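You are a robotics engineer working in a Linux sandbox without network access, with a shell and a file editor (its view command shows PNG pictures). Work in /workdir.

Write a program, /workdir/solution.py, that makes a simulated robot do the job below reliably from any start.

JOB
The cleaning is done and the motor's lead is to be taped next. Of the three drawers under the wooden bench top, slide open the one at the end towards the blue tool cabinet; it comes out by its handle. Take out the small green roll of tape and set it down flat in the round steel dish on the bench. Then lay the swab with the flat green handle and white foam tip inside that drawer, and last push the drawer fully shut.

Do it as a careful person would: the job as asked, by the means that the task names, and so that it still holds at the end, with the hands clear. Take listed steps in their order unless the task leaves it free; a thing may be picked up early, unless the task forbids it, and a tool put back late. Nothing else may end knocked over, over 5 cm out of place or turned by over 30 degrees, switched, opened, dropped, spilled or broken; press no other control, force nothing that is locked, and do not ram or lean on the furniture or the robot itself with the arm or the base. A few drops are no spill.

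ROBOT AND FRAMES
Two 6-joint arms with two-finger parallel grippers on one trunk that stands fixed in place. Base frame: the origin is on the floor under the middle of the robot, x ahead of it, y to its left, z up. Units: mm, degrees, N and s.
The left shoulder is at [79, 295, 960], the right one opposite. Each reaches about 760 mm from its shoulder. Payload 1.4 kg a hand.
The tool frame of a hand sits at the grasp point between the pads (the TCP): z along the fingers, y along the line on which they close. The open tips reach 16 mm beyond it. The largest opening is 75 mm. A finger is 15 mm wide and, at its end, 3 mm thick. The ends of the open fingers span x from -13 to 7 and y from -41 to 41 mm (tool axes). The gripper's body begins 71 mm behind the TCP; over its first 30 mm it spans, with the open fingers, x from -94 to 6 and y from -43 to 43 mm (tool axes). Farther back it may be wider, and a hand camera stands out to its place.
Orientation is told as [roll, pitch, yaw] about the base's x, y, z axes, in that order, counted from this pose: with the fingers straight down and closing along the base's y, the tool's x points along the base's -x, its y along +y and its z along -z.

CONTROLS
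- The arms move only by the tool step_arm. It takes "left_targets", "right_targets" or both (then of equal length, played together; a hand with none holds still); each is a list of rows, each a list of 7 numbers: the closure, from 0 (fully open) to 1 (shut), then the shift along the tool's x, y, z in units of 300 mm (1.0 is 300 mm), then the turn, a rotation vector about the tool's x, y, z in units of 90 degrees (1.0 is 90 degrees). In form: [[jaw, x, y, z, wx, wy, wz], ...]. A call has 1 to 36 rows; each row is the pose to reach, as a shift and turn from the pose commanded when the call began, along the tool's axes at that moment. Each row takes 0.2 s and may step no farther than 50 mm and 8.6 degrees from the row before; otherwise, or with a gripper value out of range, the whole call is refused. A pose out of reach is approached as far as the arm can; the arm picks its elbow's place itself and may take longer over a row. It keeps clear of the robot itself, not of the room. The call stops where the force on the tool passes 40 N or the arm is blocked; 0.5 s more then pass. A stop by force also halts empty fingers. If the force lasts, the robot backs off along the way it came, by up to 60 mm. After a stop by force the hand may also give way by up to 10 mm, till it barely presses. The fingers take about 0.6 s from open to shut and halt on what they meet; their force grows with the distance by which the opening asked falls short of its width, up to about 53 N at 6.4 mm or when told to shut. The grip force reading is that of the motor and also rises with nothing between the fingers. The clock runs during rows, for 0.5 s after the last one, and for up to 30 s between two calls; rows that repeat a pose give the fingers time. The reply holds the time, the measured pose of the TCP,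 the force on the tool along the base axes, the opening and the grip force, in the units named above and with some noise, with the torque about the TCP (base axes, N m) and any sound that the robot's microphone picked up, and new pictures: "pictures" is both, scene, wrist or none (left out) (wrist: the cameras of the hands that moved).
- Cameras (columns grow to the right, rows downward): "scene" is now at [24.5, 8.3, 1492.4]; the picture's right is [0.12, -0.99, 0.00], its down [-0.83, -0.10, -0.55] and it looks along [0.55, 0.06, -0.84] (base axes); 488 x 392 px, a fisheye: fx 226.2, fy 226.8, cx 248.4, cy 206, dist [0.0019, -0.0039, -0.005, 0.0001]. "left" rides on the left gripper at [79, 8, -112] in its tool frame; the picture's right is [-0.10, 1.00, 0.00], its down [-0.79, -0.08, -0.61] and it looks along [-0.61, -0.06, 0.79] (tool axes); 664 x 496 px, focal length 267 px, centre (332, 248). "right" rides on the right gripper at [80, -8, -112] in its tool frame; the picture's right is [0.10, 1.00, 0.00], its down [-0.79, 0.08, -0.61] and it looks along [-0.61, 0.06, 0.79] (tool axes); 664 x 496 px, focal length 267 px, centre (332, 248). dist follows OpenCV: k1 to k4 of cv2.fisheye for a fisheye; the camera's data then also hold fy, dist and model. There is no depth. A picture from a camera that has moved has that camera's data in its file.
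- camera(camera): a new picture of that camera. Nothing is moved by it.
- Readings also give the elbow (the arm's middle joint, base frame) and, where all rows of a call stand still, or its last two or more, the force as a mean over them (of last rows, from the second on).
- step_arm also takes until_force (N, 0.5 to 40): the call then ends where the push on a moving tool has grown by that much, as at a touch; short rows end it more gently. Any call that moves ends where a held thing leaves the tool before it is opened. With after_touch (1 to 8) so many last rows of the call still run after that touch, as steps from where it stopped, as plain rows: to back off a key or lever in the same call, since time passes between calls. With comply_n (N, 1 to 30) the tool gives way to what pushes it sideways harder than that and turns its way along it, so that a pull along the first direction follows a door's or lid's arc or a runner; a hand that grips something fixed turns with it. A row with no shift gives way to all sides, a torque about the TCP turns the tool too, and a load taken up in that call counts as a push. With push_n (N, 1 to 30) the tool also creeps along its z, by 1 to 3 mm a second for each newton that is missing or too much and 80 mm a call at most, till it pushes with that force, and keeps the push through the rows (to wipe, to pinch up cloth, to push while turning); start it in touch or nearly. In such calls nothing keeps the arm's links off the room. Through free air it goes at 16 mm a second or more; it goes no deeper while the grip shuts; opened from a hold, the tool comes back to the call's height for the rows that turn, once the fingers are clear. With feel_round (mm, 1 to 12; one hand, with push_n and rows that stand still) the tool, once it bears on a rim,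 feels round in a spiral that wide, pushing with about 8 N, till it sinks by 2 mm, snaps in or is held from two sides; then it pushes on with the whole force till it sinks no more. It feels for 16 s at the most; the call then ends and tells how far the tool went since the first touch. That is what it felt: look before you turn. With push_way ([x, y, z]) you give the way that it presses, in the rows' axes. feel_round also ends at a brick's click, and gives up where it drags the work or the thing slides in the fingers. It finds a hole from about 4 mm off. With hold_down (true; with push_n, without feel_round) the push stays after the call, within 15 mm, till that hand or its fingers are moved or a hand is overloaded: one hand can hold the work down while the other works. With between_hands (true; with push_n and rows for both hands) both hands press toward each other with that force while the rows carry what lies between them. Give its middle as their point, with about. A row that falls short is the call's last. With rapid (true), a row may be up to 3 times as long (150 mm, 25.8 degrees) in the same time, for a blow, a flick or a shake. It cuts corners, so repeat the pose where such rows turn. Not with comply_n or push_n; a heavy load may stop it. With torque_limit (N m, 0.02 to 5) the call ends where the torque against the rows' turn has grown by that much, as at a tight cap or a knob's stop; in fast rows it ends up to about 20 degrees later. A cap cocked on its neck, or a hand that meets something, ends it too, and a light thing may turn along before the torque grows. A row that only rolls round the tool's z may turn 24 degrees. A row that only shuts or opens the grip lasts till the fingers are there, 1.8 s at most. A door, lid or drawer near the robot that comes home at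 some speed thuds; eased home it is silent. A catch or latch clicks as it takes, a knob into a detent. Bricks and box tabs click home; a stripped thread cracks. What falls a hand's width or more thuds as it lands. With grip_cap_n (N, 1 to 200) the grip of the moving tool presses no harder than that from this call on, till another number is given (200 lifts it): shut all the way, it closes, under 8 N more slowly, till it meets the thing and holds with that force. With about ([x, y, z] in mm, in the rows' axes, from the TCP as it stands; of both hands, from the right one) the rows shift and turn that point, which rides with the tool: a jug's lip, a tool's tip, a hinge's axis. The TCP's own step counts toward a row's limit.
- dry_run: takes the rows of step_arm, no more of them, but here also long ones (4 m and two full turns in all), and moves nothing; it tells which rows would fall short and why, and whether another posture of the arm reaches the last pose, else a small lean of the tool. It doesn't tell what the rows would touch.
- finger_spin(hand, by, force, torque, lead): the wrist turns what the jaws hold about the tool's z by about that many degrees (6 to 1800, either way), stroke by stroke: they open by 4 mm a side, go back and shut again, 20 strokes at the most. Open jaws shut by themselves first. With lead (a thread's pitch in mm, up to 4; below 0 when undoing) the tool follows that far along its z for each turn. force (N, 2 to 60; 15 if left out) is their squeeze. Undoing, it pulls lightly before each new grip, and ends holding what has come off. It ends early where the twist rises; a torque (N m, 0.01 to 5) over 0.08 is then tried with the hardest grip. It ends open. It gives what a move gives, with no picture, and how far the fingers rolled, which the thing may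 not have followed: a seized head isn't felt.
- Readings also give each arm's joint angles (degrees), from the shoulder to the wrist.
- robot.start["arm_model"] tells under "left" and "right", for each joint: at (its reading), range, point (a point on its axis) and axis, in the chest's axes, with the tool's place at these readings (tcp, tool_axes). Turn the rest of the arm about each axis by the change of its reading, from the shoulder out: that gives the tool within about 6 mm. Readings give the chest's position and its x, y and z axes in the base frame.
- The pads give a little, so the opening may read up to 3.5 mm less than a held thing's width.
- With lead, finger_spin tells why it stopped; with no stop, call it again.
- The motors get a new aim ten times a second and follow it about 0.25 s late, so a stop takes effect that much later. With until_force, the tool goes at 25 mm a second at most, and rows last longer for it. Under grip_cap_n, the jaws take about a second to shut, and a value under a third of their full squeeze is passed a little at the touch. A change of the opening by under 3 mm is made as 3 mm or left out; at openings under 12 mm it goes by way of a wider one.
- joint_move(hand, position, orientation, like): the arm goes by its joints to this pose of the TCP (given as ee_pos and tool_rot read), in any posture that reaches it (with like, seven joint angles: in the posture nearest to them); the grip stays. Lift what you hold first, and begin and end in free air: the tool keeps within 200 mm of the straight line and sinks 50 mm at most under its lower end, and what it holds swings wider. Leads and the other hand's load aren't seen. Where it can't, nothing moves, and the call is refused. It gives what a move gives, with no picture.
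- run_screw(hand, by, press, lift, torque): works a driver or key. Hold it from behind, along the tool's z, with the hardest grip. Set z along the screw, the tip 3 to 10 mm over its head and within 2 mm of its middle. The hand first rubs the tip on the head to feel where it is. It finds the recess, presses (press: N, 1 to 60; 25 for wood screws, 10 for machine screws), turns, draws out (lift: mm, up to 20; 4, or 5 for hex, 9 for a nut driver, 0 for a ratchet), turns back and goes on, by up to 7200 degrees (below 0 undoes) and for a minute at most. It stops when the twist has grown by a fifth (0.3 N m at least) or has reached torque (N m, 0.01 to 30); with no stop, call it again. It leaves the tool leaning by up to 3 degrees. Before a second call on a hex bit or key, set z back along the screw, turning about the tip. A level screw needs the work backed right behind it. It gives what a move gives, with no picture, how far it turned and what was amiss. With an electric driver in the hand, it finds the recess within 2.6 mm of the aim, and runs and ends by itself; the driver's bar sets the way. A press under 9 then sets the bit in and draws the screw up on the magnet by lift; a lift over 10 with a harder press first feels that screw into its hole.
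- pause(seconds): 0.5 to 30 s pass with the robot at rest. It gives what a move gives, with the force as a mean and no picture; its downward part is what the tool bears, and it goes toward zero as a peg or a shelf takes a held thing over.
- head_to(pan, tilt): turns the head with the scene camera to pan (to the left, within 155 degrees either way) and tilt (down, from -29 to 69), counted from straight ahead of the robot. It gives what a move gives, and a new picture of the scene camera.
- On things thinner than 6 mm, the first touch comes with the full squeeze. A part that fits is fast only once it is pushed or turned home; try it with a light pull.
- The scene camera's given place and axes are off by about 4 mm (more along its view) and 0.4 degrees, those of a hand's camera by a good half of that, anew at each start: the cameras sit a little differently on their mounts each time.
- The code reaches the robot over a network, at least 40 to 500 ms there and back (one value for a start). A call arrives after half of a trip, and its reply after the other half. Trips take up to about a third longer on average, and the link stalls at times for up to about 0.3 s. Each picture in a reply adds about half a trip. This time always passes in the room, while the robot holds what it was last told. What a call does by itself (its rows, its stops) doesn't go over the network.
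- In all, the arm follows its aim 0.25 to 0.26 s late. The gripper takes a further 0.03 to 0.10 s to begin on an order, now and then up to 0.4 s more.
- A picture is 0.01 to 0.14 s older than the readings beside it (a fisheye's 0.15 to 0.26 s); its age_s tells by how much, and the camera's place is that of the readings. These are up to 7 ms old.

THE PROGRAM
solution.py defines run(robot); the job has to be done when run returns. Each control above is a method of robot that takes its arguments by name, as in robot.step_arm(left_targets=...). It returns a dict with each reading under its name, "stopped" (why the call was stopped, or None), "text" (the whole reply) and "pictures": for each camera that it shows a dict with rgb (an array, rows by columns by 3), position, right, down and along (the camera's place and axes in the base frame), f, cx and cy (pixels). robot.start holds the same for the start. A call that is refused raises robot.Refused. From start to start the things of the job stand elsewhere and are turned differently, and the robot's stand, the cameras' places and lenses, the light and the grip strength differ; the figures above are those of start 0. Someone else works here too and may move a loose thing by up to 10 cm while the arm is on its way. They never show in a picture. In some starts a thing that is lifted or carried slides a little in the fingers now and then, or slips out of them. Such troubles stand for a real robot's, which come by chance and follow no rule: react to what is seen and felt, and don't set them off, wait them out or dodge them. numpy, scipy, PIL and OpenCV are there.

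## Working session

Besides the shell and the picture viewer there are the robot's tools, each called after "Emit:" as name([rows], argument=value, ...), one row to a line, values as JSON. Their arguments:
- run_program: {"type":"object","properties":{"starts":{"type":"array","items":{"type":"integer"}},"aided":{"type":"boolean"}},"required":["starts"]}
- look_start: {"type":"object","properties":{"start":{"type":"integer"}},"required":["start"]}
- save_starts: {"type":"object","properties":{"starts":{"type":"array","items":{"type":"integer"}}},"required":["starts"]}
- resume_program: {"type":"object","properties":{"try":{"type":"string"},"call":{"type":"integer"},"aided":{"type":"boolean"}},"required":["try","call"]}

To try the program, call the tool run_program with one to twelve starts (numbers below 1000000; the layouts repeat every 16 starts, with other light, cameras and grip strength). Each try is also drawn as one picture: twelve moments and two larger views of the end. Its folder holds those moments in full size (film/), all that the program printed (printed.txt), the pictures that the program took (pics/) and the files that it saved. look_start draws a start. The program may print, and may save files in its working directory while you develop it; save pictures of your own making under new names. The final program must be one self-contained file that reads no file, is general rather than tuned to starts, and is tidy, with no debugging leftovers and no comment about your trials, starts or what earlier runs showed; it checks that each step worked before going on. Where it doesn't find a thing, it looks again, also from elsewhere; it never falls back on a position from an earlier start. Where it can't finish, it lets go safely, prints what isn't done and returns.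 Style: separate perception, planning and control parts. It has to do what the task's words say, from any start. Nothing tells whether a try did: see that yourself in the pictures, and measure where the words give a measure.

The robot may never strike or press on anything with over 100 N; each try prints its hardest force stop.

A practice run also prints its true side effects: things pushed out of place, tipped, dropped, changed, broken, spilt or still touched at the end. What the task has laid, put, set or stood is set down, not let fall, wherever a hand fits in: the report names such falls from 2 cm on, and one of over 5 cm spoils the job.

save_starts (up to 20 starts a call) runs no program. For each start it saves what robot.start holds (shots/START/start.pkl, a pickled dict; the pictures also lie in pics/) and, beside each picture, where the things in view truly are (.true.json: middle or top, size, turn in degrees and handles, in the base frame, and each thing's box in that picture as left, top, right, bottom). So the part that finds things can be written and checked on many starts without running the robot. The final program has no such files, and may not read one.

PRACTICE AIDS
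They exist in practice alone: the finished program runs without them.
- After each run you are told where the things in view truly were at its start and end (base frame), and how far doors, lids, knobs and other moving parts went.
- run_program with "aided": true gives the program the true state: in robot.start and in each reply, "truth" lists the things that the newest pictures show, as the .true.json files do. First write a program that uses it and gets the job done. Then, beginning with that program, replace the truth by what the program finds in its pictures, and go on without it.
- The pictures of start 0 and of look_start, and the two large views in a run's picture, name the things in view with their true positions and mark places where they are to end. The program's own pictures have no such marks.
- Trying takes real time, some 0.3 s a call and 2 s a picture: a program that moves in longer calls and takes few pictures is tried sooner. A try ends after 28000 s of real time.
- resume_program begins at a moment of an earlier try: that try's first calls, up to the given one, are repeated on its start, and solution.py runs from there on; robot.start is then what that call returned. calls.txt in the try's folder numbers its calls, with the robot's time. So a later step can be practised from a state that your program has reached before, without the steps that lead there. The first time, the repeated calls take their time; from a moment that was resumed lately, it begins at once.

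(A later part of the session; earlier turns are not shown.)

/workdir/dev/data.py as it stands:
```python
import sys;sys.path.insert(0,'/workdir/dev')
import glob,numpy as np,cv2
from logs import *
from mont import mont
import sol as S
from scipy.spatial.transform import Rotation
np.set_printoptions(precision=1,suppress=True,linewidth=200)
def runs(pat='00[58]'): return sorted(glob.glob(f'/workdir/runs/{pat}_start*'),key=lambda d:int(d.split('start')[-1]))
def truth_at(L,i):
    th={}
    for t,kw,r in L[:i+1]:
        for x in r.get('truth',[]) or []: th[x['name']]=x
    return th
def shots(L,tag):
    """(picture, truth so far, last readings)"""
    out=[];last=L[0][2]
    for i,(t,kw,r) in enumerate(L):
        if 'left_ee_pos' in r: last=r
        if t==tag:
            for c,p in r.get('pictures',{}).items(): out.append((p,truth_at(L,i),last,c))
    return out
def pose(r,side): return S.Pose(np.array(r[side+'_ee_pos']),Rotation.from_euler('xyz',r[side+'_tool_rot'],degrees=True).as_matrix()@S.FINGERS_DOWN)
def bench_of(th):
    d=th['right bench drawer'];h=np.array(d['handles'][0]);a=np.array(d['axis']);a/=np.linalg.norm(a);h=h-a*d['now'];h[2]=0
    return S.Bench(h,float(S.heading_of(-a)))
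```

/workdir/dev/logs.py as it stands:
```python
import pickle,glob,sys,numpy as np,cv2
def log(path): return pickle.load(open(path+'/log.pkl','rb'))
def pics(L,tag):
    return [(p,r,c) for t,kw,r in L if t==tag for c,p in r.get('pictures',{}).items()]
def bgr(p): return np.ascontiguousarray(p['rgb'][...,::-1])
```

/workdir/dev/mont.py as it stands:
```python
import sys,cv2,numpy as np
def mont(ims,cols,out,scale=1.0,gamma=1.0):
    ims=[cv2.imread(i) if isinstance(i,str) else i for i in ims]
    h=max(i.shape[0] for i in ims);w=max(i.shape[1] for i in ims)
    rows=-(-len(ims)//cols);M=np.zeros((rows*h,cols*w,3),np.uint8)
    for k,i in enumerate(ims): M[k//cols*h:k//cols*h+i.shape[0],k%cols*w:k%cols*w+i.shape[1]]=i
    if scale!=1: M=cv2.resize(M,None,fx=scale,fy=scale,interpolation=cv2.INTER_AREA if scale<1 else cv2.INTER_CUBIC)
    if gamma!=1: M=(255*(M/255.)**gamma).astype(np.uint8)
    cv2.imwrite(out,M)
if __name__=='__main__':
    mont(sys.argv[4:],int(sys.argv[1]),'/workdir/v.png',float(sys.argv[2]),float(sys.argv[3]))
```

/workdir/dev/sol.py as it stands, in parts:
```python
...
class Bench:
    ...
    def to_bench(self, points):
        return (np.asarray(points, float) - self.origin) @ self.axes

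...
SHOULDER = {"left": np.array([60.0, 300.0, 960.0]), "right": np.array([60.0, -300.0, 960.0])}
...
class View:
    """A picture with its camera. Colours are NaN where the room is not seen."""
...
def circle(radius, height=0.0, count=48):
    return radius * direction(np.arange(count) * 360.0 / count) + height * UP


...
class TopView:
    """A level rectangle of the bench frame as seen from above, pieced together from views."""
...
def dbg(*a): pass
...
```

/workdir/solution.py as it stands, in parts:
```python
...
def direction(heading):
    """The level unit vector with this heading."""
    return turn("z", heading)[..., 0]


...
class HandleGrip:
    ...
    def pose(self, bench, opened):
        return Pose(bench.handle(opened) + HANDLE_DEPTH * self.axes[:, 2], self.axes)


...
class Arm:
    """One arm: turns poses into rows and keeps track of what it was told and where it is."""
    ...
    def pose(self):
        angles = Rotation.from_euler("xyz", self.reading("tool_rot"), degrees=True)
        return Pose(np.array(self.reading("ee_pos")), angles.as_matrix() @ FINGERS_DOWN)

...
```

```bash
cd /workdir; cut -c1-210 runs/010_start32/dbg.txt | sed "s/{'grip_cap_n': 30.0}/CAP/" | grep -v "^     T"
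```

```text
SETBACK it did not hold
#1 t=4.9 l n=21 p=[-120.0, 516.8, 1004.2] F=[2.7, -1.8, -1.6] o=75.0 g=0.0   
#2 joint_move {'hand': 'left', 'position': [-120.0, 516.8, 1004.2], 'orientation': [0.0, -5.7, 129.8], 'like': [-129.7, 6.7, 0.0, 91.3, 76.4, 90.0, 0.1]} 
#3 t=12.4 r n=30 p=[-121.8, -520.0, 1001.9] F=[-1.1, -2.8, 0.6] o=75.0 g=0.0   
#4 joint_move {'hand': 'right', 'position': [-121.8, -520.0, 1001.9], 'orientation': [0.0, -5.5, -130.0], 'like': [-129.6, 7.6, 0.0, 90.8, 76.1, 90.0, 0.4]} 
#5 head_to {'pan': 0.0, 'tilt': 45.0} 
#6 head_to {'pan': 75.0, 'tilt': 45.0} 
#7 head_to {'pan': -75.0, 'tilt': 45.0} 
SETBACK it did not hold
#8 t=32.1 l n=25 p=[491.6, 497.3, 923.1] F=[2.6, 0.5, 1.6] o=75.0 g=0.1   
#9 t=37.1 l n=22 p=[578.9, 105.7, 756.6] F=[-5.9, 4.5, 4.1] o=75.0 g=0.0   
#10 t=38.2 l n=2 p=[572.9, 114.1, 742.7] F=[-4.3, 2.3, 2.4] o=75.0 g=0.0   
#11 camera {'camera': 'left'} 
#12 t=40.4 l n=3 p=[601.9, 118.1, 720.1] F=[-4.6, 1.2, 4.2] o=44.1 g=0.0   
#13 t=41.4 l n=1 p=[597.7, 120.0, 714.7] F=[-4.8, 3.3, 4.9] o=44.1 g=0.0   
#14 t=42.4 l n=2 p=[599.7, 119.3, 717.0] F=[-0.1, -0.2, -2.5] o=44.1 g=0.0   
#15 t=44.0 l n=4 p=[633.7, 109.7, 712.7] F=[2.0, -1.4, -1.6] o=44.1 g=0.0  stopped in row 4 (left hand): the force on the tool passed its limit at 40 N (the readings are from after the stop); the commanded pose
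SETBACK the left arm fell short (stopped in row 4 (left hand): the force on the tool passed its limit at 40 N (the readings are from after the stop); the commanded pose is now the measured one)
#16 t=45.3 l n=3 p=[598.5, 119.5, 716.1] F=[4.9, -2.5, -3.6] o=44.1 g=0.1   
#17 t=55.2 l n=36 p=[49.0, 691.8, 958.6] F=[0.3, 0.0, -0.4] o=44.1 g=0.1   
#18 t=57.4 l n=8 p=[-125.2, 517.9, 1004.0] F=[-2.8, 3.2, 0.9] o=44.1 g=0.1   
#19 joint_move {'hand': 'left', 'position': [-125.2, 517.9, 1004.0], 'orientation': [0.2, -6.3, 129.8], 'like': [-130.2, 7.1, 0.0, 90.8, 75.8, 90.2, -0.4]} 
#20 t=67.5 r n=36 p=[682.1, -211.3, 801.3] F=[-2.8, 0.0, 2.1] o=75.0 g=0.0   
#21 t=70.1 r n=10 p=[589.9, 95.2, 763.0] F=[-0.4, -0.4, 0.4] o=75.0 g=0.0   
#22 t=71.1 r n=2 p=[582.4, 91.7, 744.4] F=[0.1, -0.8, 1.5] o=75.0 g=0.0   
#23 camera {'camera': 'right'} 
#24 t=73.6 r n=3 p=[595.4, 112.3, 723.4] F=[-6.0, -5.5, 3.8] o=44.1 g=0.0   
#25 t=74.4 r n=1 p=[592.9, 110.6, 716.5] F=[1.8, 1.0, 0.2] o=44.1 g=0.0   
#26 t=75.9 r n=3 p=[620.8, 128.0, 702.4] F=[-0.7, -1.3, 0.8] o=44.1 g=0.0  stopped in row 3 (right hand): the force on the tool passed its limit at 40 N (the readings are from after the stop); the commanded pos
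SETBACK the right arm fell short (stopped in row 3 (right hand): the force on the tool passed its limit at 40 N (the readings are from after the stop); the commanded pose is now the measured one)
#27 t=77.2 r n=3 p=[593.3, 111.7, 718.3] F=[10.0, 5.4, -7.0] o=44.1 g=0.0   
#28 t=85.1 r n=36 p=[129.7, -731.6, 917.4] F=[1.0, -6.1, -1.6] o=44.1 g=0.0   
#29 t=87.9 r n=11 p=[-131.7, -512.2, 993.8] F=[-3.1, -4.3, 2.3] o=44.1 g=0.0   
#30 joint_move {'hand': 'right', 'position': [-131.7, -512.2, 993.8], 'orientation': [0.8, -5.3, -130.7], 'like': [-132.4, 7.8, 0.0, 92.4, 74.5, 89.1, -1.7]} 
#31 t=95.8 r n=23 p=[475.0, -650.4, 858.2] F=[-4.5, 4.3, 0.2] o=75.0 g=0.1   
#32 t=101.3 r n=24 p=[605.8, 77.4, 763.3] F=[-7.5, -5.7, 4.0] o=75.0 g=0.0   
#33 t=102.5 r n=3 p=[596.2, 77.0, 740.7] F=[-5.3, -3.8, 4.4] o=75.0 g=0.0   
#34 camera {'camera': 'right'} 
#35 t=104.7 r n=2 p=[605.7, 96.7, 729.6] F=[-8.4, -6.9, 4.6] o=44.1 g=0.0   
#36 t=105.5 r n=1 p=[604.3, 95.7, 726.5] F=[1.3, 0.7, 2.6] o=44.1 g=0.0   
#37 t=106.7 r n=3 p=[624.5, 126.9, 704.4] F=[-10.6, -9.3, 5.9] o=44.1 g=0.1   
#38 t=109.4 r n=3 p=[623.6, 126.5, 702.8] F=[-4.6, -3.6, 4.5] o=9.3 g=29.1 CAP  
#39 t=111.6 r n=8 p=[548.3, 47.3, 702.9] F=[8.1, 7.0, -9.2] o=9.3 g=29.1   
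#40 t=113.8 r n=8 p=[469.1, -30.1, 701.2] F=[2.7, 4.3, -6.4] o=9.3 g=29.1   
#41 t=115.5 r n=5 p=[417.6, -80.3, 700.5] F=[1.1, 4.4, -6.2] o=9.3 g=29.2   
#42 t=116.3 r n=1 p=[417.6, -80.4, 700.5] F=[1.2, 3.3, -5.7] o=9.3 g=29.8   
#43 t=117.9 r n=3 p=[419.1, -80.8, 705.6] F=[-0.6, 2.0, -2.2] o=44.4 g=0.0 CAP  
#44 t=119.4 r n=4 p=[401.5, -111.1, 736.7] F=[-1.4, 1.6, -6.8] o=44.4 g=0.1   
SETBACK it did not hold
#45 t=124.5 r n=21 p=[255.4, -658.5, 803.6] F=[-0.9, 0.9, -4.3] o=44.4 g=0.0   
#46 t=128.5 r n=17 p=[-121.1, -518.5, 998.1] F=[-1.0, -2.3, -0.5] o=44.4 g=0.0   
#47 head_to {'pan': 17.451136476669454, 'tilt': 55.0} 
LOCATED tape [548.6 -24.4 677. ] 0.0 [696.8 349.  800. ]
TAKE left t30.0 h-45 [544.2 -20.  684.4] hov[ 0.  0. 70.] goal=False q=[-32.5  74.9  55.7  20.   -6.2  10.9]
#48 t=139.6 l n=31 p=[574.1, 214.3, 1011.8] F=[-6.4, 1.3, -2.4] o=75.0 g=0.1   
#49 t=143.0 l n=14 p=[554.6, -27.7, 780.3] F=[1.9, -0.5, 1.8] o=75.0 g=0.1   
#50 camera {'camera': 'left'} 
SEEN tape [542.4 -38.1 679.5] 0.0 [ 2.2 -0.9  0. ]
#51 t=144.4 l n=2 p=[538.7, -36.3, 762.0] F=[-6.7, 5.3, 0.4] o=75.0 g=0.1   
#52 t=145.9 l n=4 p=[537.6, -32.0, 717.1] F=[0.9, -1.1, 1.6] o=75.0 g=0.0   
#53 camera {'camera': 'left'} 
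SEEN tape [541.6 -36.1 679.7] 0.0 [ 2.8 -0.8  0. ]
#54 t=147.2 l n=2 p=[537.3, -31.7, 699.4] F=[-7.0, 4.0, 2.2] o=75.0 g=0.1   
#55 t=148.3 l n=2 p=[538.8, -31.7, 693.4] F=[-5.9, 3.6, 3.6] o=75.0 g=0.0   
#56 t=149.1 l n=1 p=[538.2, -31.3, 686.8] F=[-11.0, 6.7, 4.1] o=75.0 g=0.0   
#57 t=149.9 l n=1 p=[538.8, -35.7, 686.5] F=[-13.1, 9.1, 7.7] o=75.0 g=0.0   
#58 t=151.0 l n=2 p=[540.9, -36.2, 685.9] F=[1.0, -0.4, 7.5] o=75.0 g=0.0   
#59 camera {'camera': 'left'} 
SEEN tape [540.1 -38.2 677.4] 0.0 [ 2.3 -0.1  0. ]
OFFSET -1.25 [ 3.6 -2.1  7.7]
#60 t=153.5 l n=3 p=[541.8, -36.9, 685.7] F=[0.7, -0.6, 6.9] o=60.9 g=31.1 CAP  
#61 t=155.1 l n=5 p=[530.7, -27.4, 711.1] F=[-0.3, 0.3, -2.3] o=60.9 g=31.2   
#62 t=156.6 l n=4 p=[537.7, -35.0, 762.0] F=[3.2, -1.3, -3.9] o=60.9 g=31.4   
PUT left t40.0 h0 [689.5 349.  818.1] hov[-15.7   0.   70. ] goal=True q=[ 5.  66.1 45.9 28.1 -3.2  3.9]
#63 t=161.1 l n=19 p=[681.2, 346.9, 915.3] F=[-13.0, -1.4, -1.2] o=60.9 g=31.0   
#64 camera {'camera': 'left'} 
DISH 0.92 [ 5.2 -1.8  5.7] (array([694. , 343.7, 797.6]), array([1.7, 0.1, 0. ]))
#65 t=163.7 l n=4 p=[696.5, 344.0, 859.7] F=[-6.1, -0.3, -0.2] o=60.9 g=31.3   
#66 t=164.5 l n=1 p=[694.6, 344.2, 854.6] F=[10.4, 0.7, -0.5] o=60.9 g=31.7   
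#67 camera {'camera': 'left'} 
DISH 0.94 [ 5.1 -2.2  5.9] (array([694.4, 339.3, 799. ]), array([ 2.7, -0.1,  0. ]))
#68 t=166.5 l n=3 p=[693.8, 340.4, 835.8] F=[17.1, 1.7, -1.6] o=60.9 g=31.1   
#69 t=167.7 l n=3 p=[694.2, 342.8, 829.4] F=[-2.7, -0.7, 1.4] o=60.9 g=31.0   
#70 t=168.6 l n=1 p=[695.3, 340.4, 824.8] F=[-11.4, -1.1, 1.0] o=60.9 g=31.4   
#71 t=169.6 l n=2 p=[700.2, 343.0, 824.6] F=[-1.5, -0.9, 4.5] o=60.9 g=31.5   
#72 t=170.6 l n=2 p=[700.8, 343.0, 823.5] F=[-5.1, 0.4, 3.4] o=60.9 g=31.3   
LOWERED 1.73
#73 t=171.9 l n=2 p=[684.1, 341.0, 823.6] F=[4.1, 0.6, -0.5] o=60.9 g=31.2   
#74 t=173.1 l n=3 p=[684.3, 341.7, 823.8] F=[-5.8, -0.8, 0.0] o=72.9 g=0.1 CAP  
#75 t=174.3 l n=3 p=[693.8, 343.3, 853.3] F=[-1.7, -0.3, -1.7] o=72.9 g=0.1   
#76 t=176.0 l n=5 p=[677.6, 347.1, 912.3] F=[10.3, 0.7, 0.9] o=72.9 g=0.0   
#77 t=182.3 l n=28 p=[-120.5, 518.0, 1004.1] F=[3.6, -4.8, -4.6] o=72.9 g=0.0   
#78 head_to {'pan': 17.451136476669454, 'tilt': 55.0} 
LOCATED tape [696.5 355.4 809.5] 0.0 [697.8 350.5 800. ]
SETBACK it did not hold
#79 head_to {'pan': 17.451136476669454, 'tilt': 55.0} 
LOCATED swab [443.7 451.3 806. ] -29.46 [697.9 350.6 800. ]
TAKE left t30.0 h-29 [438.9 454.  816.9] hov[-10.7   6.   70. ] goal=False q=[ 27.4  29.2 107.5  25.8 -24.8  53. ]
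#80 t=196.8 l n=21 p=[370.9, 469.2, 909.4] F=[-3.5, -3.1, -0.5] o=36.3 g=0.1   
#81 t=198.0 l n=3 p=[430.9, 463.9, 898.5] F=[-5.7, -2.3, -0.8] o=36.3 g=0.0   
#82 camera {'camera': 'left'} 
SEEN swab [440.1 440.2 797.3] -32.03 [0. 0. 0.]
#83 t=199.7 l n=3 p=[423.0, 447.3, 873.5] F=[-4.9, -3.4, 0.2] o=36.3 g=0.0   
#84 t=200.9 l n=3 p=[433.9, 440.8, 832.4] F=[1.8, 2.2, 1.4] o=36.3 g=0.1   
#85 t=201.8 l n=1 p=[435.2, 444.1, 832.5] F=[-3.8, -2.9, -0.2] o=36.3 g=0.0   
#86 camera {'camera': 'left'} 
SEEN swab [442.5 438.2 797.7] -31.71 [0. 0. 0.]
#87 t=203.2 l n=2 p=[436.7, 438.5, 820.2] F=[-0.2, 1.8, 2.3] o=36.3 g=0.1   
#88 t=204.0 l n=1 p=[436.1, 441.1, 814.9] F=[0.9, 0.5, 2.9] o=36.0 g=0.1   
#89 t=205.0 l n=2 p=[437.0, 439.0, 814.0] F=[-1.5, 0.2, 10.3] o=36.0 g=0.1   
#90 t=206.0 l n=1 p=[436.1, 440.7, 813.4] F=[-6.3, -2.4, 10.5] o=36.0 g=0.1   
#91 camera {'camera': 'left'} 
SEEN swab [443.  437.5 797.6] -31.8 [0. 0. 0.]
OFFSET 4.76 [ 1.5  1.  17.5]
#92 t=208.6 l n=3 p=[442.3, 445.3, 813.0] F=[-3.9, -0.1, 9.6] o=11.1 g=27.1 CAP  
#93 t=210.0 l n=4 p=[440.2, 442.3, 837.7] F=[0.2, 0.0, -2.9] o=11.1 g=26.1   
#94 t=211.4 l n=4 p=[428.5, 447.6, 881.7] F=[-1.1, -2.0, -1.5] o=11.1 g=26.0   
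PUT left t30.0 h-44 [557.9 -34.4 684.4] hov[ 0.  0. 70.] goal=True q=[-33.   81.6  41.5  27.3  -5.7   9.9]
#95 t=217.3 l n=25 p=[566.1, -39.0, 787.4] F=[-4.0, 2.3, 1.7] o=11.1 g=26.0   
#96 t=218.9 l n=5 p=[554.6, -32.0, 721.1] F=[2.6, -1.5, 0.6] o=11.1 g=26.4   
#97 t=220.0 l n=2 p=[559.6, -35.2, 704.1] F=[2.2, -1.6, 1.6] o=11.1 g=26.3   
#98 t=221.0 l n=2 p=[554.7, -31.5, 692.9] F=[-4.6, 3.2, 1.6] o=11.1 g=26.4   
#99 t=222.0 l n=1 p=[558.4, -33.7, 688.4] F=[-11.5, 7.6, 4.8] o=11.1 g=26.3   
#100 t=223.0 l n=2 p=[559.8, -36.6, 687.3] F=[-5.2, 4.0, 3.7] o=11.1 g=26.7   
#101 t=223.8 l n=1 p=[565.3, -37.8, 686.1] F=[-10.7, 7.2, 4.8] o=11.1 g=26.0   
LOWERED -3.3
#102 t=224.7 l n=1 p=[564.0, -37.5, 687.9] F=[7.7, -5.0, -1.9] o=11.1 g=27.0   
#103 t=226.1 l n=3 p=[562.2, -36.0, 686.9] F=[1.2, -1.2, -1.1] o=23.1 g=0.1 CAP  
#104 t=227.3 l n=3 p=[551.4, -28.6, 717.2] F=[7.0, -4.5, -2.2] o=23.1 g=0.0   
#105 t=229.2 l n=6 p=[568.1, -39.3, 791.8] F=[-4.4, 2.3, -2.2] o=23.1 g=0.0   
#106 t=237.3 l n=36 p=[73.9, 674.4, 1010.5] F=[-0.2, 1.4, -0.5] o=23.1 g=0.0   
#107 t=239.5 l n=8 p=[-123.4, 520.4, 1001.3] F=[-3.7, 4.9, 2.2] o=23.1 g=0.0   
#108 head_to {'pan': 17.451136476669454, 'tilt': 55.0} 
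LOCATED swab [566.7 -23.6 673.5] -44.46 [697.8 350.5 800. ]
SETBACK it did not hold
#109 t=253.1 r n=21 p=[364.6, -605.7, 780.0] F=[-0.1, 0.3, 2.0] o=44.4 g=0.1   
#110 t=257.1 r n=17 p=[412.2, -108.6, 737.5] F=[1.8, -1.8, 3.4] o=44.4 g=0.0   
#111 t=258.2 r n=2 p=[400.6, -108.4, 724.3] F=[2.4, -1.0, 3.5] o=44.4 g=0.0   
#112 t=259.4 r n=3 p=[422.4, -79.8, 706.1] F=[-1.1, -2.4, 3.7] o=44.4 g=0.0   
#113 t=261.6 r n=8 p=[498.7, -4.0, 699.0] F=[-4.2, -4.9, 5.0] o=44.4 g=0.1   
#114 t=263.9 r n=8 p=[574.3, 71.1, 699.5] F=[-7.0, -6.2, 4.3] o=44.4 g=0.0   
#115 t=265.1 r n=3 p=[602.7, 100.7, 700.0] F=[-9.4, -9.7, 4.8] o=44.4 g=0.1   
#116 t=266.2 r n=2 p=[615.5, 114.1, 700.2] F=[-10.3, -10.1, 4.9] o=44.4 g=0.1   
#117 t=267.2 r n=1 p=[619.2, 117.3, 699.8] F=[-12.4, -12.2, 7.2] o=44.4 g=0.0   
#118 t=268.1 r n=1 p=[622.2, 120.5, 700.3] F=[-7.4, -8.1, 4.5] o=44.4 g=0.0   
#119 t=268.9 r n=1 p=[625.2, 123.7, 700.5] F=[-1.6, -3.1, 0.9] o=44.4 g=0.0   
#120 t=269.7 r n=1 p=[628.5, 126.6, 700.0] F=[-11.2, -10.5, 6.1] o=44.1 g=0.0   ['heard: thud']
#121 t=270.7 r n=1 p=[628.2, 123.9, 697.7] F=[1.2, 1.1, 0.9] o=44.4 g=0.0  stopped in row 1 (right hand): the force on the tool passed its limit at 40 N (the readings are from after the stop); the commanded pos
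SETBACK the right arm fell short (stopped in row 1 (right hand): the force on the tool passed its limit at 40 N (the readings are from after the stop); the commanded pose is now the measured one)
#122 t=271.6 r n=1 p=[628.3, 123.7, 697.6] F=[-1.1, -1.7, -0.4] o=44.4 g=0.1   
#123 t=273.0 r n=4 p=[604.4, 98.1, 732.0] F=[6.2, 5.4, -5.4] o=44.4 g=0.2   
#124 t=281.5 r n=32 p=[314.7, -729.1, 883.5] F=[1.7, -5.4, 0.7] o=44.4 g=0.1   
#125 t=285.6 r n=17 p=[-121.5, -527.6, 987.8] F=[-1.4, -4.5, -0.4] o=44.4 g=0.0   
#126 joint_move {'hand': 'right', 'position': [-121.5, -527.6, 987.8], 'orientation': [0.5, -5.2, -129.0], 'like': [-128.8, 9.0, 0.0, 92.4, 73.4, 89.5, 0.1]} 
#127 t=293.1 r n=23 p=[494.4, -647.7, 871.8] F=[-0.9, 0.2, -0.2] o=44.4 g=0.1   
#128 t=298.9 r n=26 p=[612.1, 102.0, 751.4] F=[-5.2, -3.8, 4.3] o=44.4 g=0.0   
#129 t=300.0 r n=2 p=[606.0, 102.9, 724.9] F=[-8.4, -7.2, 5.1] o=44.4 g=0.0   
#130 t=301.2 r n=3 p=[624.2, 128.1, 705.6] F=[-9.1, -7.5, 4.5] o=44.4 g=0.0   
#131 t=302.4 r n=1 p=[624.8, 125.8, 700.2] F=[1.3, 0.2, -0.6] o=44.4 g=0.1  stopped in row 1 (right hand): the force on the tool passed its limit at 40 N (the readings are from after the stop); the commanded po
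SETBACK the right arm fell short (stopped in row 1 (right hand): the force on the tool passed its limit at 40 N (the readings are from after the stop); the commanded pose is now the measured one)
#132 t=303.2 r n=1 p=[624.8, 125.8, 700.1] F=[-1.6, -1.4, 0.5] o=44.4 g=0.1   
#133 t=304.7 r n=4 p=[605.9, 98.2, 730.7] F=[9.7, 7.3, -6.5] o=44.4 g=0.1   
#134 t=313.3 r n=32 p=[311.1, -730.7, 886.3] F=[1.2, -2.6, -1.1] o=44.4 g=0.0   
#135 t=317.4 r n=17 p=[-125.3, -523.8, 987.3] F=[-2.1, -4.3, 1.7] o=44.4 g=0.1   
#136 joint_move {'hand': 'right', 'position': [-125.3, -523.8, 987.3], 'orientation': [0.7, -5.0, -129.4], 'like': [-130.0, 9.1, 0.0, 92.4, 73.5, 89.2, -0.6]} 
#137 t=325.9 r n=23 p=[489.7, -651.6, 869.8] F=[-8.4, 6.0, -0.4] o=44.4 g=0.0   
#138 t=331.8 r n=26 p=[614.3, 101.8, 752.8] F=[-2.3, -1.0, 2.0] o=44.4 g=0.0   
#139 t=332.8 r n=2 p=[607.8, 102.2, 726.8] F=[-3.9, -2.5, 1.7] o=44.4 g=0.0   
#140 t=334.0 r n=3 p=[624.1, 128.3, 707.0] F=[-2.4, -1.9, 1.5] o=44.4 g=0.2   
#141 t=335.0 r n=1 p=[625.7, 124.4, 702.7] F=[-8.6, -5.8, 5.2] o=44.4 g=0.1   
#142 t=336.0 r n=2 p=[625.7, 128.1, 700.7] F=[-13.3, -10.5, 8.0] o=44.1 g=0.0   
#143 t=336.9 r n=1 p=[626.6, 128.0, 698.4] F=[-8.6, -7.8, 7.2] o=43.8 g=0.1   
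#144 t=337.8 r n=1 p=[624.6, 125.2, 693.7] F=[1.6, 0.9, -0.4] o=44.4 g=0.1  stopped in row 1 (right hand): the force on the tool passed its limit at 40 N (the readings are from after the stop); the commanded po
SETBACK the right arm fell short (stopped in row 1 (right hand): the force on the tool passed its limit at 40 N (the readings are from after the stop); the commanded pose is now the measured one)
#145 t=338.7 r n=1 p=[625.3, 125.3, 694.3] F=[0.7, -0.3, -0.1] o=44.4 g=0.1   
#146 t=340.1 r n=4 p=[605.1, 97.9, 732.4] F=[6.2, 5.5, -3.9] o=44.4 g=0.2   
#147 t=349.9 r n=32 p=[312.2, -731.7, 881.0] F=[-0.3, 0.6, -1.1] o=44.4 g=0.1   
#148 t=353.9 r n=17 p=[-123.1, -524.4, 981.2] F=[-1.8, -1.8, 0.8] o=44.4 g=0.1   
#149 joint_move {'hand': 'right', 'position': [-123.1, -524.4, 981.2], 'orientation': [0.4, -4.3, -129.1], 'like': [-129.4, 9.4, 0.0, 93.5, 72.8, 89.5, -0.4]} 
#150 t=363.1 r n=23 p=[490.0, -649.2, 868.3] F=[-9.2, 6.1, -0.1] o=44.4 g=0.1   
#151 t=368.9 r n=26 p=[613.0, 101.7, 750.8] F=[-2.7, -0.9, 3.3] o=44.4 g=0.1   
#152 t=370.0 r n=2 p=[608.1, 100.6, 727.2] F=[-5.6, -5.2, 4.3] o=44.4 g=0.2   
#153 t=371.2 r n=3 p=[624.1, 127.2, 705.2] F=[-11.4, -9.5, 6.3] o=44.4 g=0.1   
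#154 t=372.2 r n=1 p=[626.4, 127.5, 704.6] F=[1.6, 0.5, 0.0] o=44.4 g=0.1  stopped in row 1 (right hand): the force on the tool passed its limit at 40 N (the readings are from after the stop); the commanded pos
SETBACK the right arm fell short (stopped in row 1 (right hand): the force on the tool passed its limit at 40 N (the readings are from after the stop); the commanded pose is now the measured one)
#155 t=373.0 r n=1 p=[626.4, 127.4, 704.4] F=[-0.3, 1.4, 0.6] o=44.4 g=0.0   
#156 t=374.5 r n=4 p=[604.5, 96.5, 729.8] F=[7.1, 4.7, -4.0] o=44.4 g=0.1   
CPU 50.72
```

View /workdir/runs/010_start32/film.png

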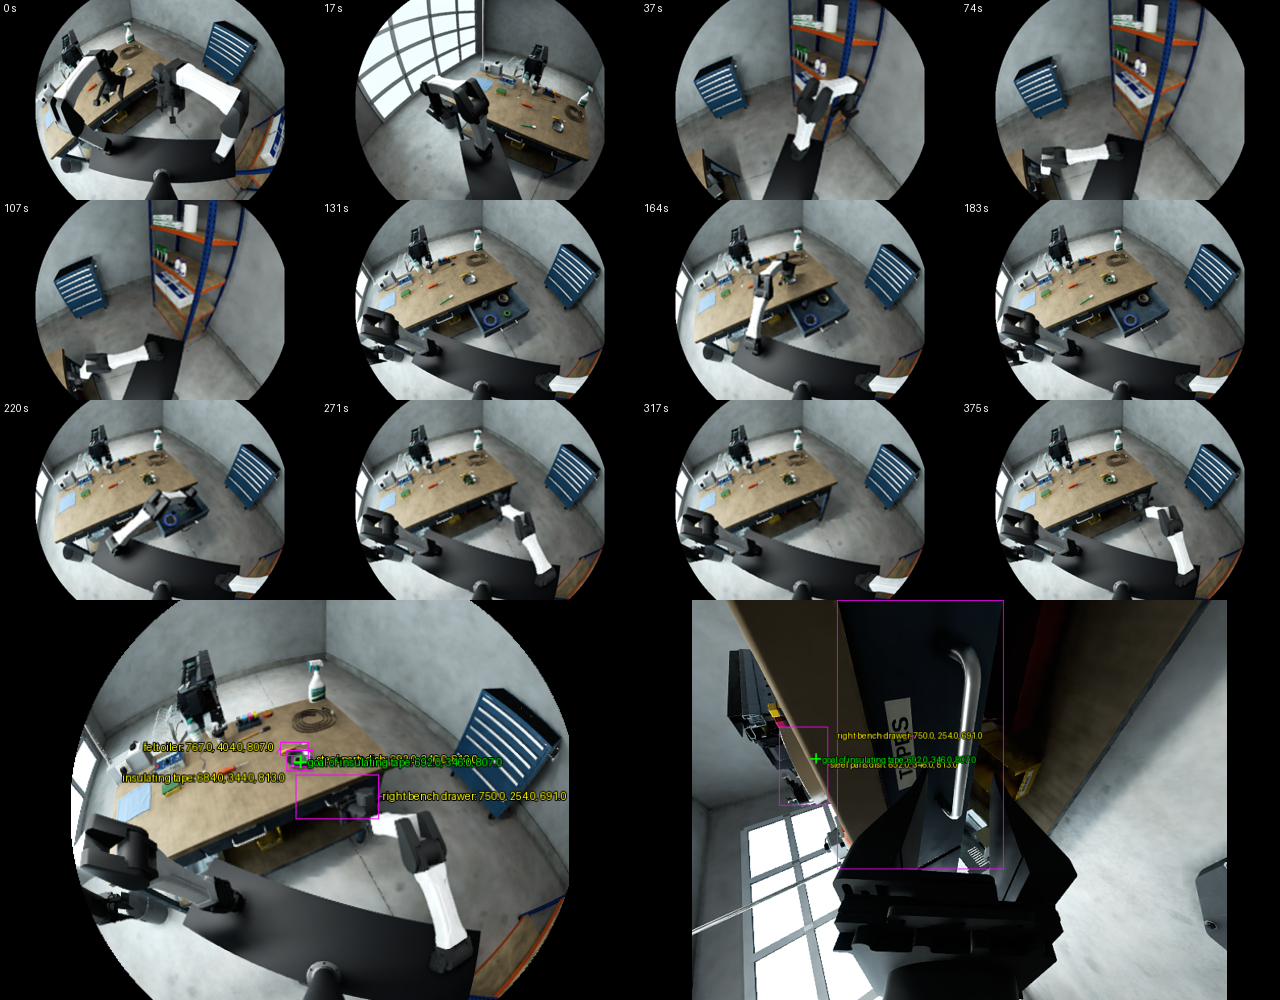

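```bash
cd /workdir; cat > dev/x3.py <<'E'

def run(robot):
    np.set_printoptions(precision=1,suppress=True,linewidth=220)
    arm=Arm(robot,'right');arm.opening_asked=44
    way=direction(45.0)
    def show(r): print(r['time_s'],r['right_ee_pos'],r['right_wrist_force'],r['stopped'],[l for l in r['text'].split('\n') if ':' not in l or len(l.split(':')[0])>24 or l.startswith('heard')],[t['now'] for t in r.get('truth',[]) if t['name']=='right bench drawer'])
    w=[float(x) for x in way@arm.pose.axes]
    z=[1-44/75,0,0,0,0,0,0]
    for n,f in ((5,10),(10,10),(10,10),(10,14)):
        r=robot.step_arm(right_targets=[z]*n,push_n=f,push_way=w,pictures='none');show(r)
    print(r['text'])
    r=robot.step_arm(right_targets=[z]*2,pictures='wrist');show(r)
    r=robot.step_arm(right_targets=[[1-44/75,*[-x*10/300 for x in w],0,0,0]],pictures='wrist');show(r)
E
cat src/10* src/20* src/30* src/50* dev/x3.py > solution.py; head -5 runs/010_start32/calls.txt | cut -c1-200; sed -n 114,117p runs/010_start32/calls.txt | cut -c1-200
```

```text
1 4.9 s step_arm
2 5.7 s joint_move
3 12.4 s step_arm
4 13.3 s joint_move
5 14.6 s head_to
114 263.9 s step_arm
115 265.1 s step_arm
116 266.2 s step_arm
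117 267.2 s step_arm
```

Emit:
resume_program(try="010_start32", call=115, aided=true)

```text
start 32: the program ran to its end; ended at 273 s after 6 calls; force stops 3, the hardest at 40 N; side effects: none; picture: runs/011_start32/film.png
truly, at the start (base frame, mm): right bench drawer middle [750.0, 254.0, 691.0], slid to 0.0 (shut 0.0, open 330.0); steel parts dish middle [692.0, 346.0, 813.0], turned 125.0 degrees; foam swab middle [439.0, 443.0, 806.0], turned -31.0 degrees
truly, at the end (base frame, mm): right bench drawer middle [750.0, 254.0, 691.0], slid to 0.0 (shut 0.0, open 330.0); insulating tape middle [684.0, 344.0, 813.0], turned 117.0 degrees; steel parts dish middle [692.0, 346.0, 813.0], turned 125.0 degrees; foam swab middle [769.0, 174.0, 674.0], turned -44.0 degrees; felt oiler middle [767.0, 404.0, 807.0], turned -42.0 degrees
truly, parts that move: right bench drawer slides from 0 (shut) to 330 (open) mm: 0 at the start, 0 to 290.3 on the way, 0 at the end; middle bench drawer slides from 0 (shut) to 330 (open) mm: 0 at the start, 0 to 0 on the way, 0 at the end; motor pulley turns from 0 (shut) to 360 (open) degrees: -0 at the start, -0 to -0 on the way, -0 at the end; left bench drawer slides from 0 (shut) to 330 (open) mm: 0 at the start, 0 to 0 on the way, 0 at the end
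266.8 [615.2, 113.0, 700.3] [-8.4, -8.9, 6.0] None ["right joints allow a turn about the tool's z of: [70.0, -20.0]"] [18.3]
268.9 [629.6, 123.5, 699.4] [13.8, 9.7, -4.9] stopped in row 8 (right hand): the force on the tool passed its limit at 40 N (the readings are from after the stop); the commanded pose is now the measured one ["right joints allow a turn about the tool's z of: [20.0, -20.0]", 'heard: thud', 'stopped in row 8 (right hand): the force on the tool passed its limit at 40 N (the readings are from after the stop); the commanded pose is now the measured one'] [-0.0]
270.1 [628.6, 123.4, 697.1] [-3.5, -3.2, 5.7] None ['right hand out of reach, approached as far as the arm can: row 3 (row 3: the arm is stretched; short by 0.0 mm and 0.0 degrees)', "right joints allow a turn about the tool's z of: [0.0, -10.0]"] [-0.0]
270.9 [628.6, 123.3, 696.1] [-4.7, -4.8, 5.2] None ['right hand out of reach, approached as far as the arm can: row 1 (row 1: the arm is stretched; short by 0.0 mm and 0.0 degrees)', "right joints allow a turn about the tool's z of: [0.0, -20.0]"] [-0.0]
time_s: 270.9
left_ee_pos: [-123.5, 519.7, 1001.2]
left_tool_rot: [0.0, -5.6, 129.5]
left_wrist_force: [0.2, 0.3, -0.3]
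left_ft_torque: [0.01, -0.04, 0.02]
left_opening: 23.1
left_finger_force: 0.0
left_joint angles: [-129.8, 7.6, 0.0, 90.9, 75.9, 89.9, -0.3]
left_elbow: [25.2, 341.9, 1222.0]
right_ee_pos: [628.6, 123.3, 696.1]
right_tool_rot: [-48.9, -8.0, 141.1]
right_wrist_force: [-4.7, -4.8, 5.2]
right_ft_torque: [0.06, -0.11, -0.02]
right_opening: 44.1
right_finger_force: 0.0
right_joint angles: [36.3, 98.9, 0.0, 18.3, 15.6, 73.7, -93.9]
right_elbow: [286.0, -133.9, 919.2]
right hand out of reach, approached as far as the arm can: row 1 (row 1: the arm is stretched; short by 0.0 mm and 0.0 degrees)
right joints allow a turn about the tool's z of: [0.0, -20.0]
chest position: [-0.1, -0.2, 960.2]
chest axes: [[1.0, 0.0, 0.0002], [0.0, 1.0, 0.0001], [-0.0002, -0.0001, 1.0]]
head pan, tilt: [17.6, 55.1]
stops so far: 3, the hardest at 40 N
272.0 [628.6, 123.3, 696.1] [-4.9, -4.6, 6.1] None ["right joints allow a turn about the tool's z of: [0.0, -20.0]"] [-0.0]
272.9 [627.4, 121.7, 693.8] [9.6, 6.6, -5.3] None ["right joints allow a turn about the tool's z of: [20.0, -20.0]"] [0.0]
```

```bash
cd /workdir; cat > dev/show.sh <<'E'
#!/bin/bash
# usage: show.sh run [from] [to]
f=/workdir/runs/$1/dbg.txt
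awk -v a=${2:-0} -v b=${3:-9999} '/^#/{n=substr($1,2)+0} n>=a&&n<=b' $f | sed "s/{'grip_cap_n': 30.0}/CAP/; s/(the readings are from.*//; s/joint_move.*/joint_move/; s/, / /g" | cut -c1-200
E
chmod +x dev/show.sh; dev/show.sh 010_start38 8 22 | grep -v "   T";  dev/show.sh 010_start38 92 | grep -v "   T [sfi]"; grep -v "^#\|^   " runs/010_start38/dbg.txt | cut -c1-200
```

```text
#8 t=30.2 l n=25 p=[463.2 407.2 1015.6] F=[3.4 0.0 2.8] o=75.1 g=0.0   
#9 t=33.1 l n=10 p=[477.6 373.5 742.5] F=[0.6 -2.2 2.2] o=75.1 g=0.0   
#10 t=34.4 l n=2 p=[460.6 375.5 728.1] F=[0.9 -0.8 2.9] o=75.1 g=0.0   
#11 camera {'camera': 'left'} 
#12 t=37.9 l n=2 p=[455.5 399.5 720.9] F=[-0.4 -2.1 -0.7] o=44.1 g=0.0   
#13 t=39.7 l n=4 p=[488.4 428.9 707.1] F=[-2.4 -0.5 3.2] o=44.1 g=0.1   
#14 t=40.9 l n=1 p=[482.7 427.0 701.8] F=[0.8 0.4 1.9] o=44.1 g=0.0   
#15 t=43.9 l n=3 p=[481.9 428.7 705.5] F=[1.0 -0.7 1.2] o=9.9 g=26.8 CAP  
#16 t=46.5 l n=8 p=[482.4 324.7 705.9] F=[-0.6 4.2 -2.5] o=9.6 g=26.1   
#17 t=49.1 l n=8 p=[482.1 219.5 705.0] F=[-2.0 5.2 2.0] o=9.6 g=25.8   
#18 t=51.5 l n=7 p=[481.8 124.0 705.1] F=[-3.7 8.8 3.6] o=9.6 g=36.9   
#19 t=52.7 l n=1 p=[482.8 125.6 705.2] F=[1.8 -7.2 -3.3] o=9.3 g=36.9   
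#20 t=54.4 l n=3 p=[483.6 124.8 704.9] F=[2.0 -3.9 -1.0] o=44.4 g=0.0 CAP  
#21 t=56.2 l n=4 p=[461.2 89.3 730.7] F=[3.2 -4.9 -1.7] o=44.4 g=0.1   
SETBACK it did not hold
#22 t=64.6 l n=36 p=[-36.8 598.5 1000.3] F=[-0.2 2.7 1.2] o=44.4 g=0.1   
#92 t=222.7 l n=2 p=[454.8 101.6 717.0] F=[-1.6 0.5 2.8] o=44.1 g=0.0   
     T drawer 295.9
#93 t=224.2 l n=3 p=[483.5 124.9 704.8] F=[1.8 -4.1 -3.0] o=44.1 g=0.1   
     T drawer 295.9
#94 t=226.7 l n=8 p=[483.4 228.3 706.5] F=[2.3 -5.6 -5.8] o=44.1 g=0.1   
     T drawer 198.1
#95 t=229.5 l n=8 p=[482.9 335.8 706.8] F=[-1.9 -2.1 -1.8] o=44.1 g=0.0   
     T drawer 93.4
#96 t=231.4 l n=5 p=[482.9 396.1 706.7] F=[0.2 -2.7 2.5] o=44.1 g=0.0   
     T drawer 34.7
#97 t=232.8 l n=2 p=[484.5 415.1 706.0] F=[-2.1 -3.3 3.3] o=44.1 g=0.1   
     T drawer 16.0
#98 t=234.1 l n=2 p=[483.5 417.0 704.7] F=[1.4 -3.8 2.8] o=44.1 g=0.0   
     T drawer 14.5
#99 t=235.7 l n=3 p=[484.4 419.9 705.7] F=[-2.7 -2.8 1.0] o=44.1 g=0.0   
     T drawer 11.7
#100 t=237.1 l n=2 p=[483.7 421.3 705.0] F=[2.0 -4.0 3.6] o=44.1 g=0.1   
     T drawer 10.4
#101 t=238.5 l n=2 p=[485.2 428.6 705.7] F=[-2.7 -4.5 1.4] o=44.1 g=0.2   
     T drawer 3.2
#102 t=239.8 l n=2 p=[484.3 430.5 705.5] F=[2.1 -5.2 0.2] o=44.1 g=0.0   
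     T drawer 1.5
#103 t=240.9 l n=1 p=[484.8 432.3 705.3] F=[-2.9 -4.4 2.2] o=44.1 g=0.0   
     T drawer -0.0
#104 t=242.2 l n=1 p=[484.8 432.7 705.2] F=[-5.1 -6.4 3.3] o=44.1 g=0.0   
     T drawer -0.0
#105 t=243.3 l n=1 p=[486.2 432.8 704.9] F=[-3.0 -7.0 4.5] o=44.1 g=0.0   
     T drawer -0.0
#106 t=244.9 l n=3 p=[490.4 434.6 703.7] F=[-5.4 -12.6 5.2] o=44.1 g=0.1   
     T drawer -0.0
#107 t=246.2 l n=2 p=[489.3 430.1 705.4] F=[-1.0 -0.1 4.3] o=44.1 g=0.1   
     T drawer -0.0
#108 t=247.9 l n=4 p=[453.6 399.6 727.8] F=[-0.6 0.3 -3.6] o=44.1 g=0.0   
     T drawer -0.0
#109 t=249.5 l n=3 p=[467.1 374.8 733.4] F=[-0.5 2.3 -2.5] o=75.1 g=0.1   
     T drawer -0.0
#110 t=250.9 l n=2 p=[459.9 378.2 730.6] F=[-1.4 1.0 1.3] o=75.1 g=0.0   
     T drawer -0.0
#111 camera {'camera': 'left'} 
     T drawer -0.0
SHUT 0.0 0.67
#112 t=260.1 l n=33 p=[-108.5 544.3 994.7] F=[2.2 -2.4 -3.3] o=75.1 g=0.1   
     T drawer -0.0
#113 t=261.4 l n=2 p=[-124.2 519.2 999.9] F=[-0.4 0.7 -0.7] o=75.1 g=0.1   
     T drawer -0.0
CPU 33.25
SETBACK it did not hold
SETBACK it did not hold
SETBACK it did not hold
LOCATED tape [526.5 232.3 677. ] 0.0 [202.7 621.7 800. ]
TAKE left t0.0 h45 [525.1 230.9 686. ] hov[ 0.  0. 70.] goal=False q=[ -4.4  72.6  57.7  49.7   0.  -49.4]
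SEEN tape [529.8 229.2 683.2] 0.0 [-4.2 -4.7  0. ]
SEEN tape [532.2 226.9 680.6] 0.0 [-2.8 -4.   0. ]
SEEN tape [533.9 224.8 676.6] 0.0 [-2.7 -2.8  0. ]
OFFSET -4.62 [-0.2 -2.5  8.5]
PUT left t5.0 h60 [201.3 619.3 820.3] hov[ -2.3  -4.  110. ] goal=True q=[ 65.6  30.2 103.2  41.6  -0.5   5.6]
DISH 0.8 [ 0.  -1.3  6.9] (array([192.6, 641.2, 805.3]), array([-1.4, -1.9,  0. ]))
DISH 0.87 [ 0.4 -1.6  7.2] (array([197.9, 635.1, 799.2]), array([ 0.4, -0.7,  0. ]))
DISH 0.85 [ 0.6 -1.1  6.8] (array([197.9, 635.5, 800.2]), array([ 0.3, -0.7,  0. ]))
LOWERED 2.82
LOCATED tape [204.6 628.5 809.5] 0.0 [203.7 622.4 800. ]
SETBACK it did not hold
LOCATED swab [300.2 497.3 806. ] 15.0 [203.9 622.2 800. ]
TAKE left t0.0 h15 [300.2 497.3 817. ] hov[ 0.  0. 70.] goal=False q=[ 36.4  27.1 109.8  43.1   0.   21.4]
SEEN swab [305.3 504.  800.7] 11.79 [0. 0. 0.]
SEEN swab [304.1 501.9 800.4] 11.73 [0. 0. 0.]
SEEN swab [304.8 501.8 799.7] 11.73 [0. 0. 0.]
SEEN swab [304.6 501.5 798.3] 11.84 [0. 0. 0.]
OFFSET 4.48 [ 0.3 -0.3 16.9]
PUT left t0.0 h-60 [510.  307.3 684.5] hov[ 0.  0. 70.] goal=True q=[-3.7 66.8 70.5 42.7  0.  56.3]
LOWERED -7.09
LOCATED swab [499.  313.9 673.5] -60.0 [203.7 622.  800. ]
SETBACK it did not hold
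SHUT 0.0 0.67
CPU 33.25
```

```bash
cd /workdir/dev; cat > t9.py <<'E'
from data import *
ims=[]
for n in ('005_start16','008_start18','005_start22'):
  for d in glob.glob('/workdir/runs/00[58]_start'+n[-2:]):
    L=log(d);sv=shots(L,'survey');b=bench_of(sv[-1][1])
    V=[S.View(x[0]) for x in sv]
    top=S.TopView(V,b,(-2000,2200),(-2600,1200),0.0,7.0)
    c=np.nan_to_num(top.colours);l,w,g=np.moveaxis(c,-1,0)
    G=l+g*2/3;R=l-g/3+w/2;B=l-g/3-w/2
    im=np.uint8(np.clip(np.exp(np.dstack([B,G,R])),0,255))
    im=np.ascontiguousarray(im)
    for x in range(-2000,2200,500): im[:,(x+2000)//7]=(0,255,255) if x else (0,0,255)
    for y in range(-2500,1200,500): im[(y+2600)//7]=(0,255,255) if y else (0,0,255)
    for s in S.SIDES:
        p=b.to_bench(S.SHOULDER[s]);cv2.circle(im,(int((p[0]+2000)/7),int((p[1]+2600)/7)),int(450/7),(0,255,0),1)
    ims.append(im[::-1])
mont(ims,3,'/workdir/v.png',1.0)
E
python3 t9.py
```

```text
(no output)
```

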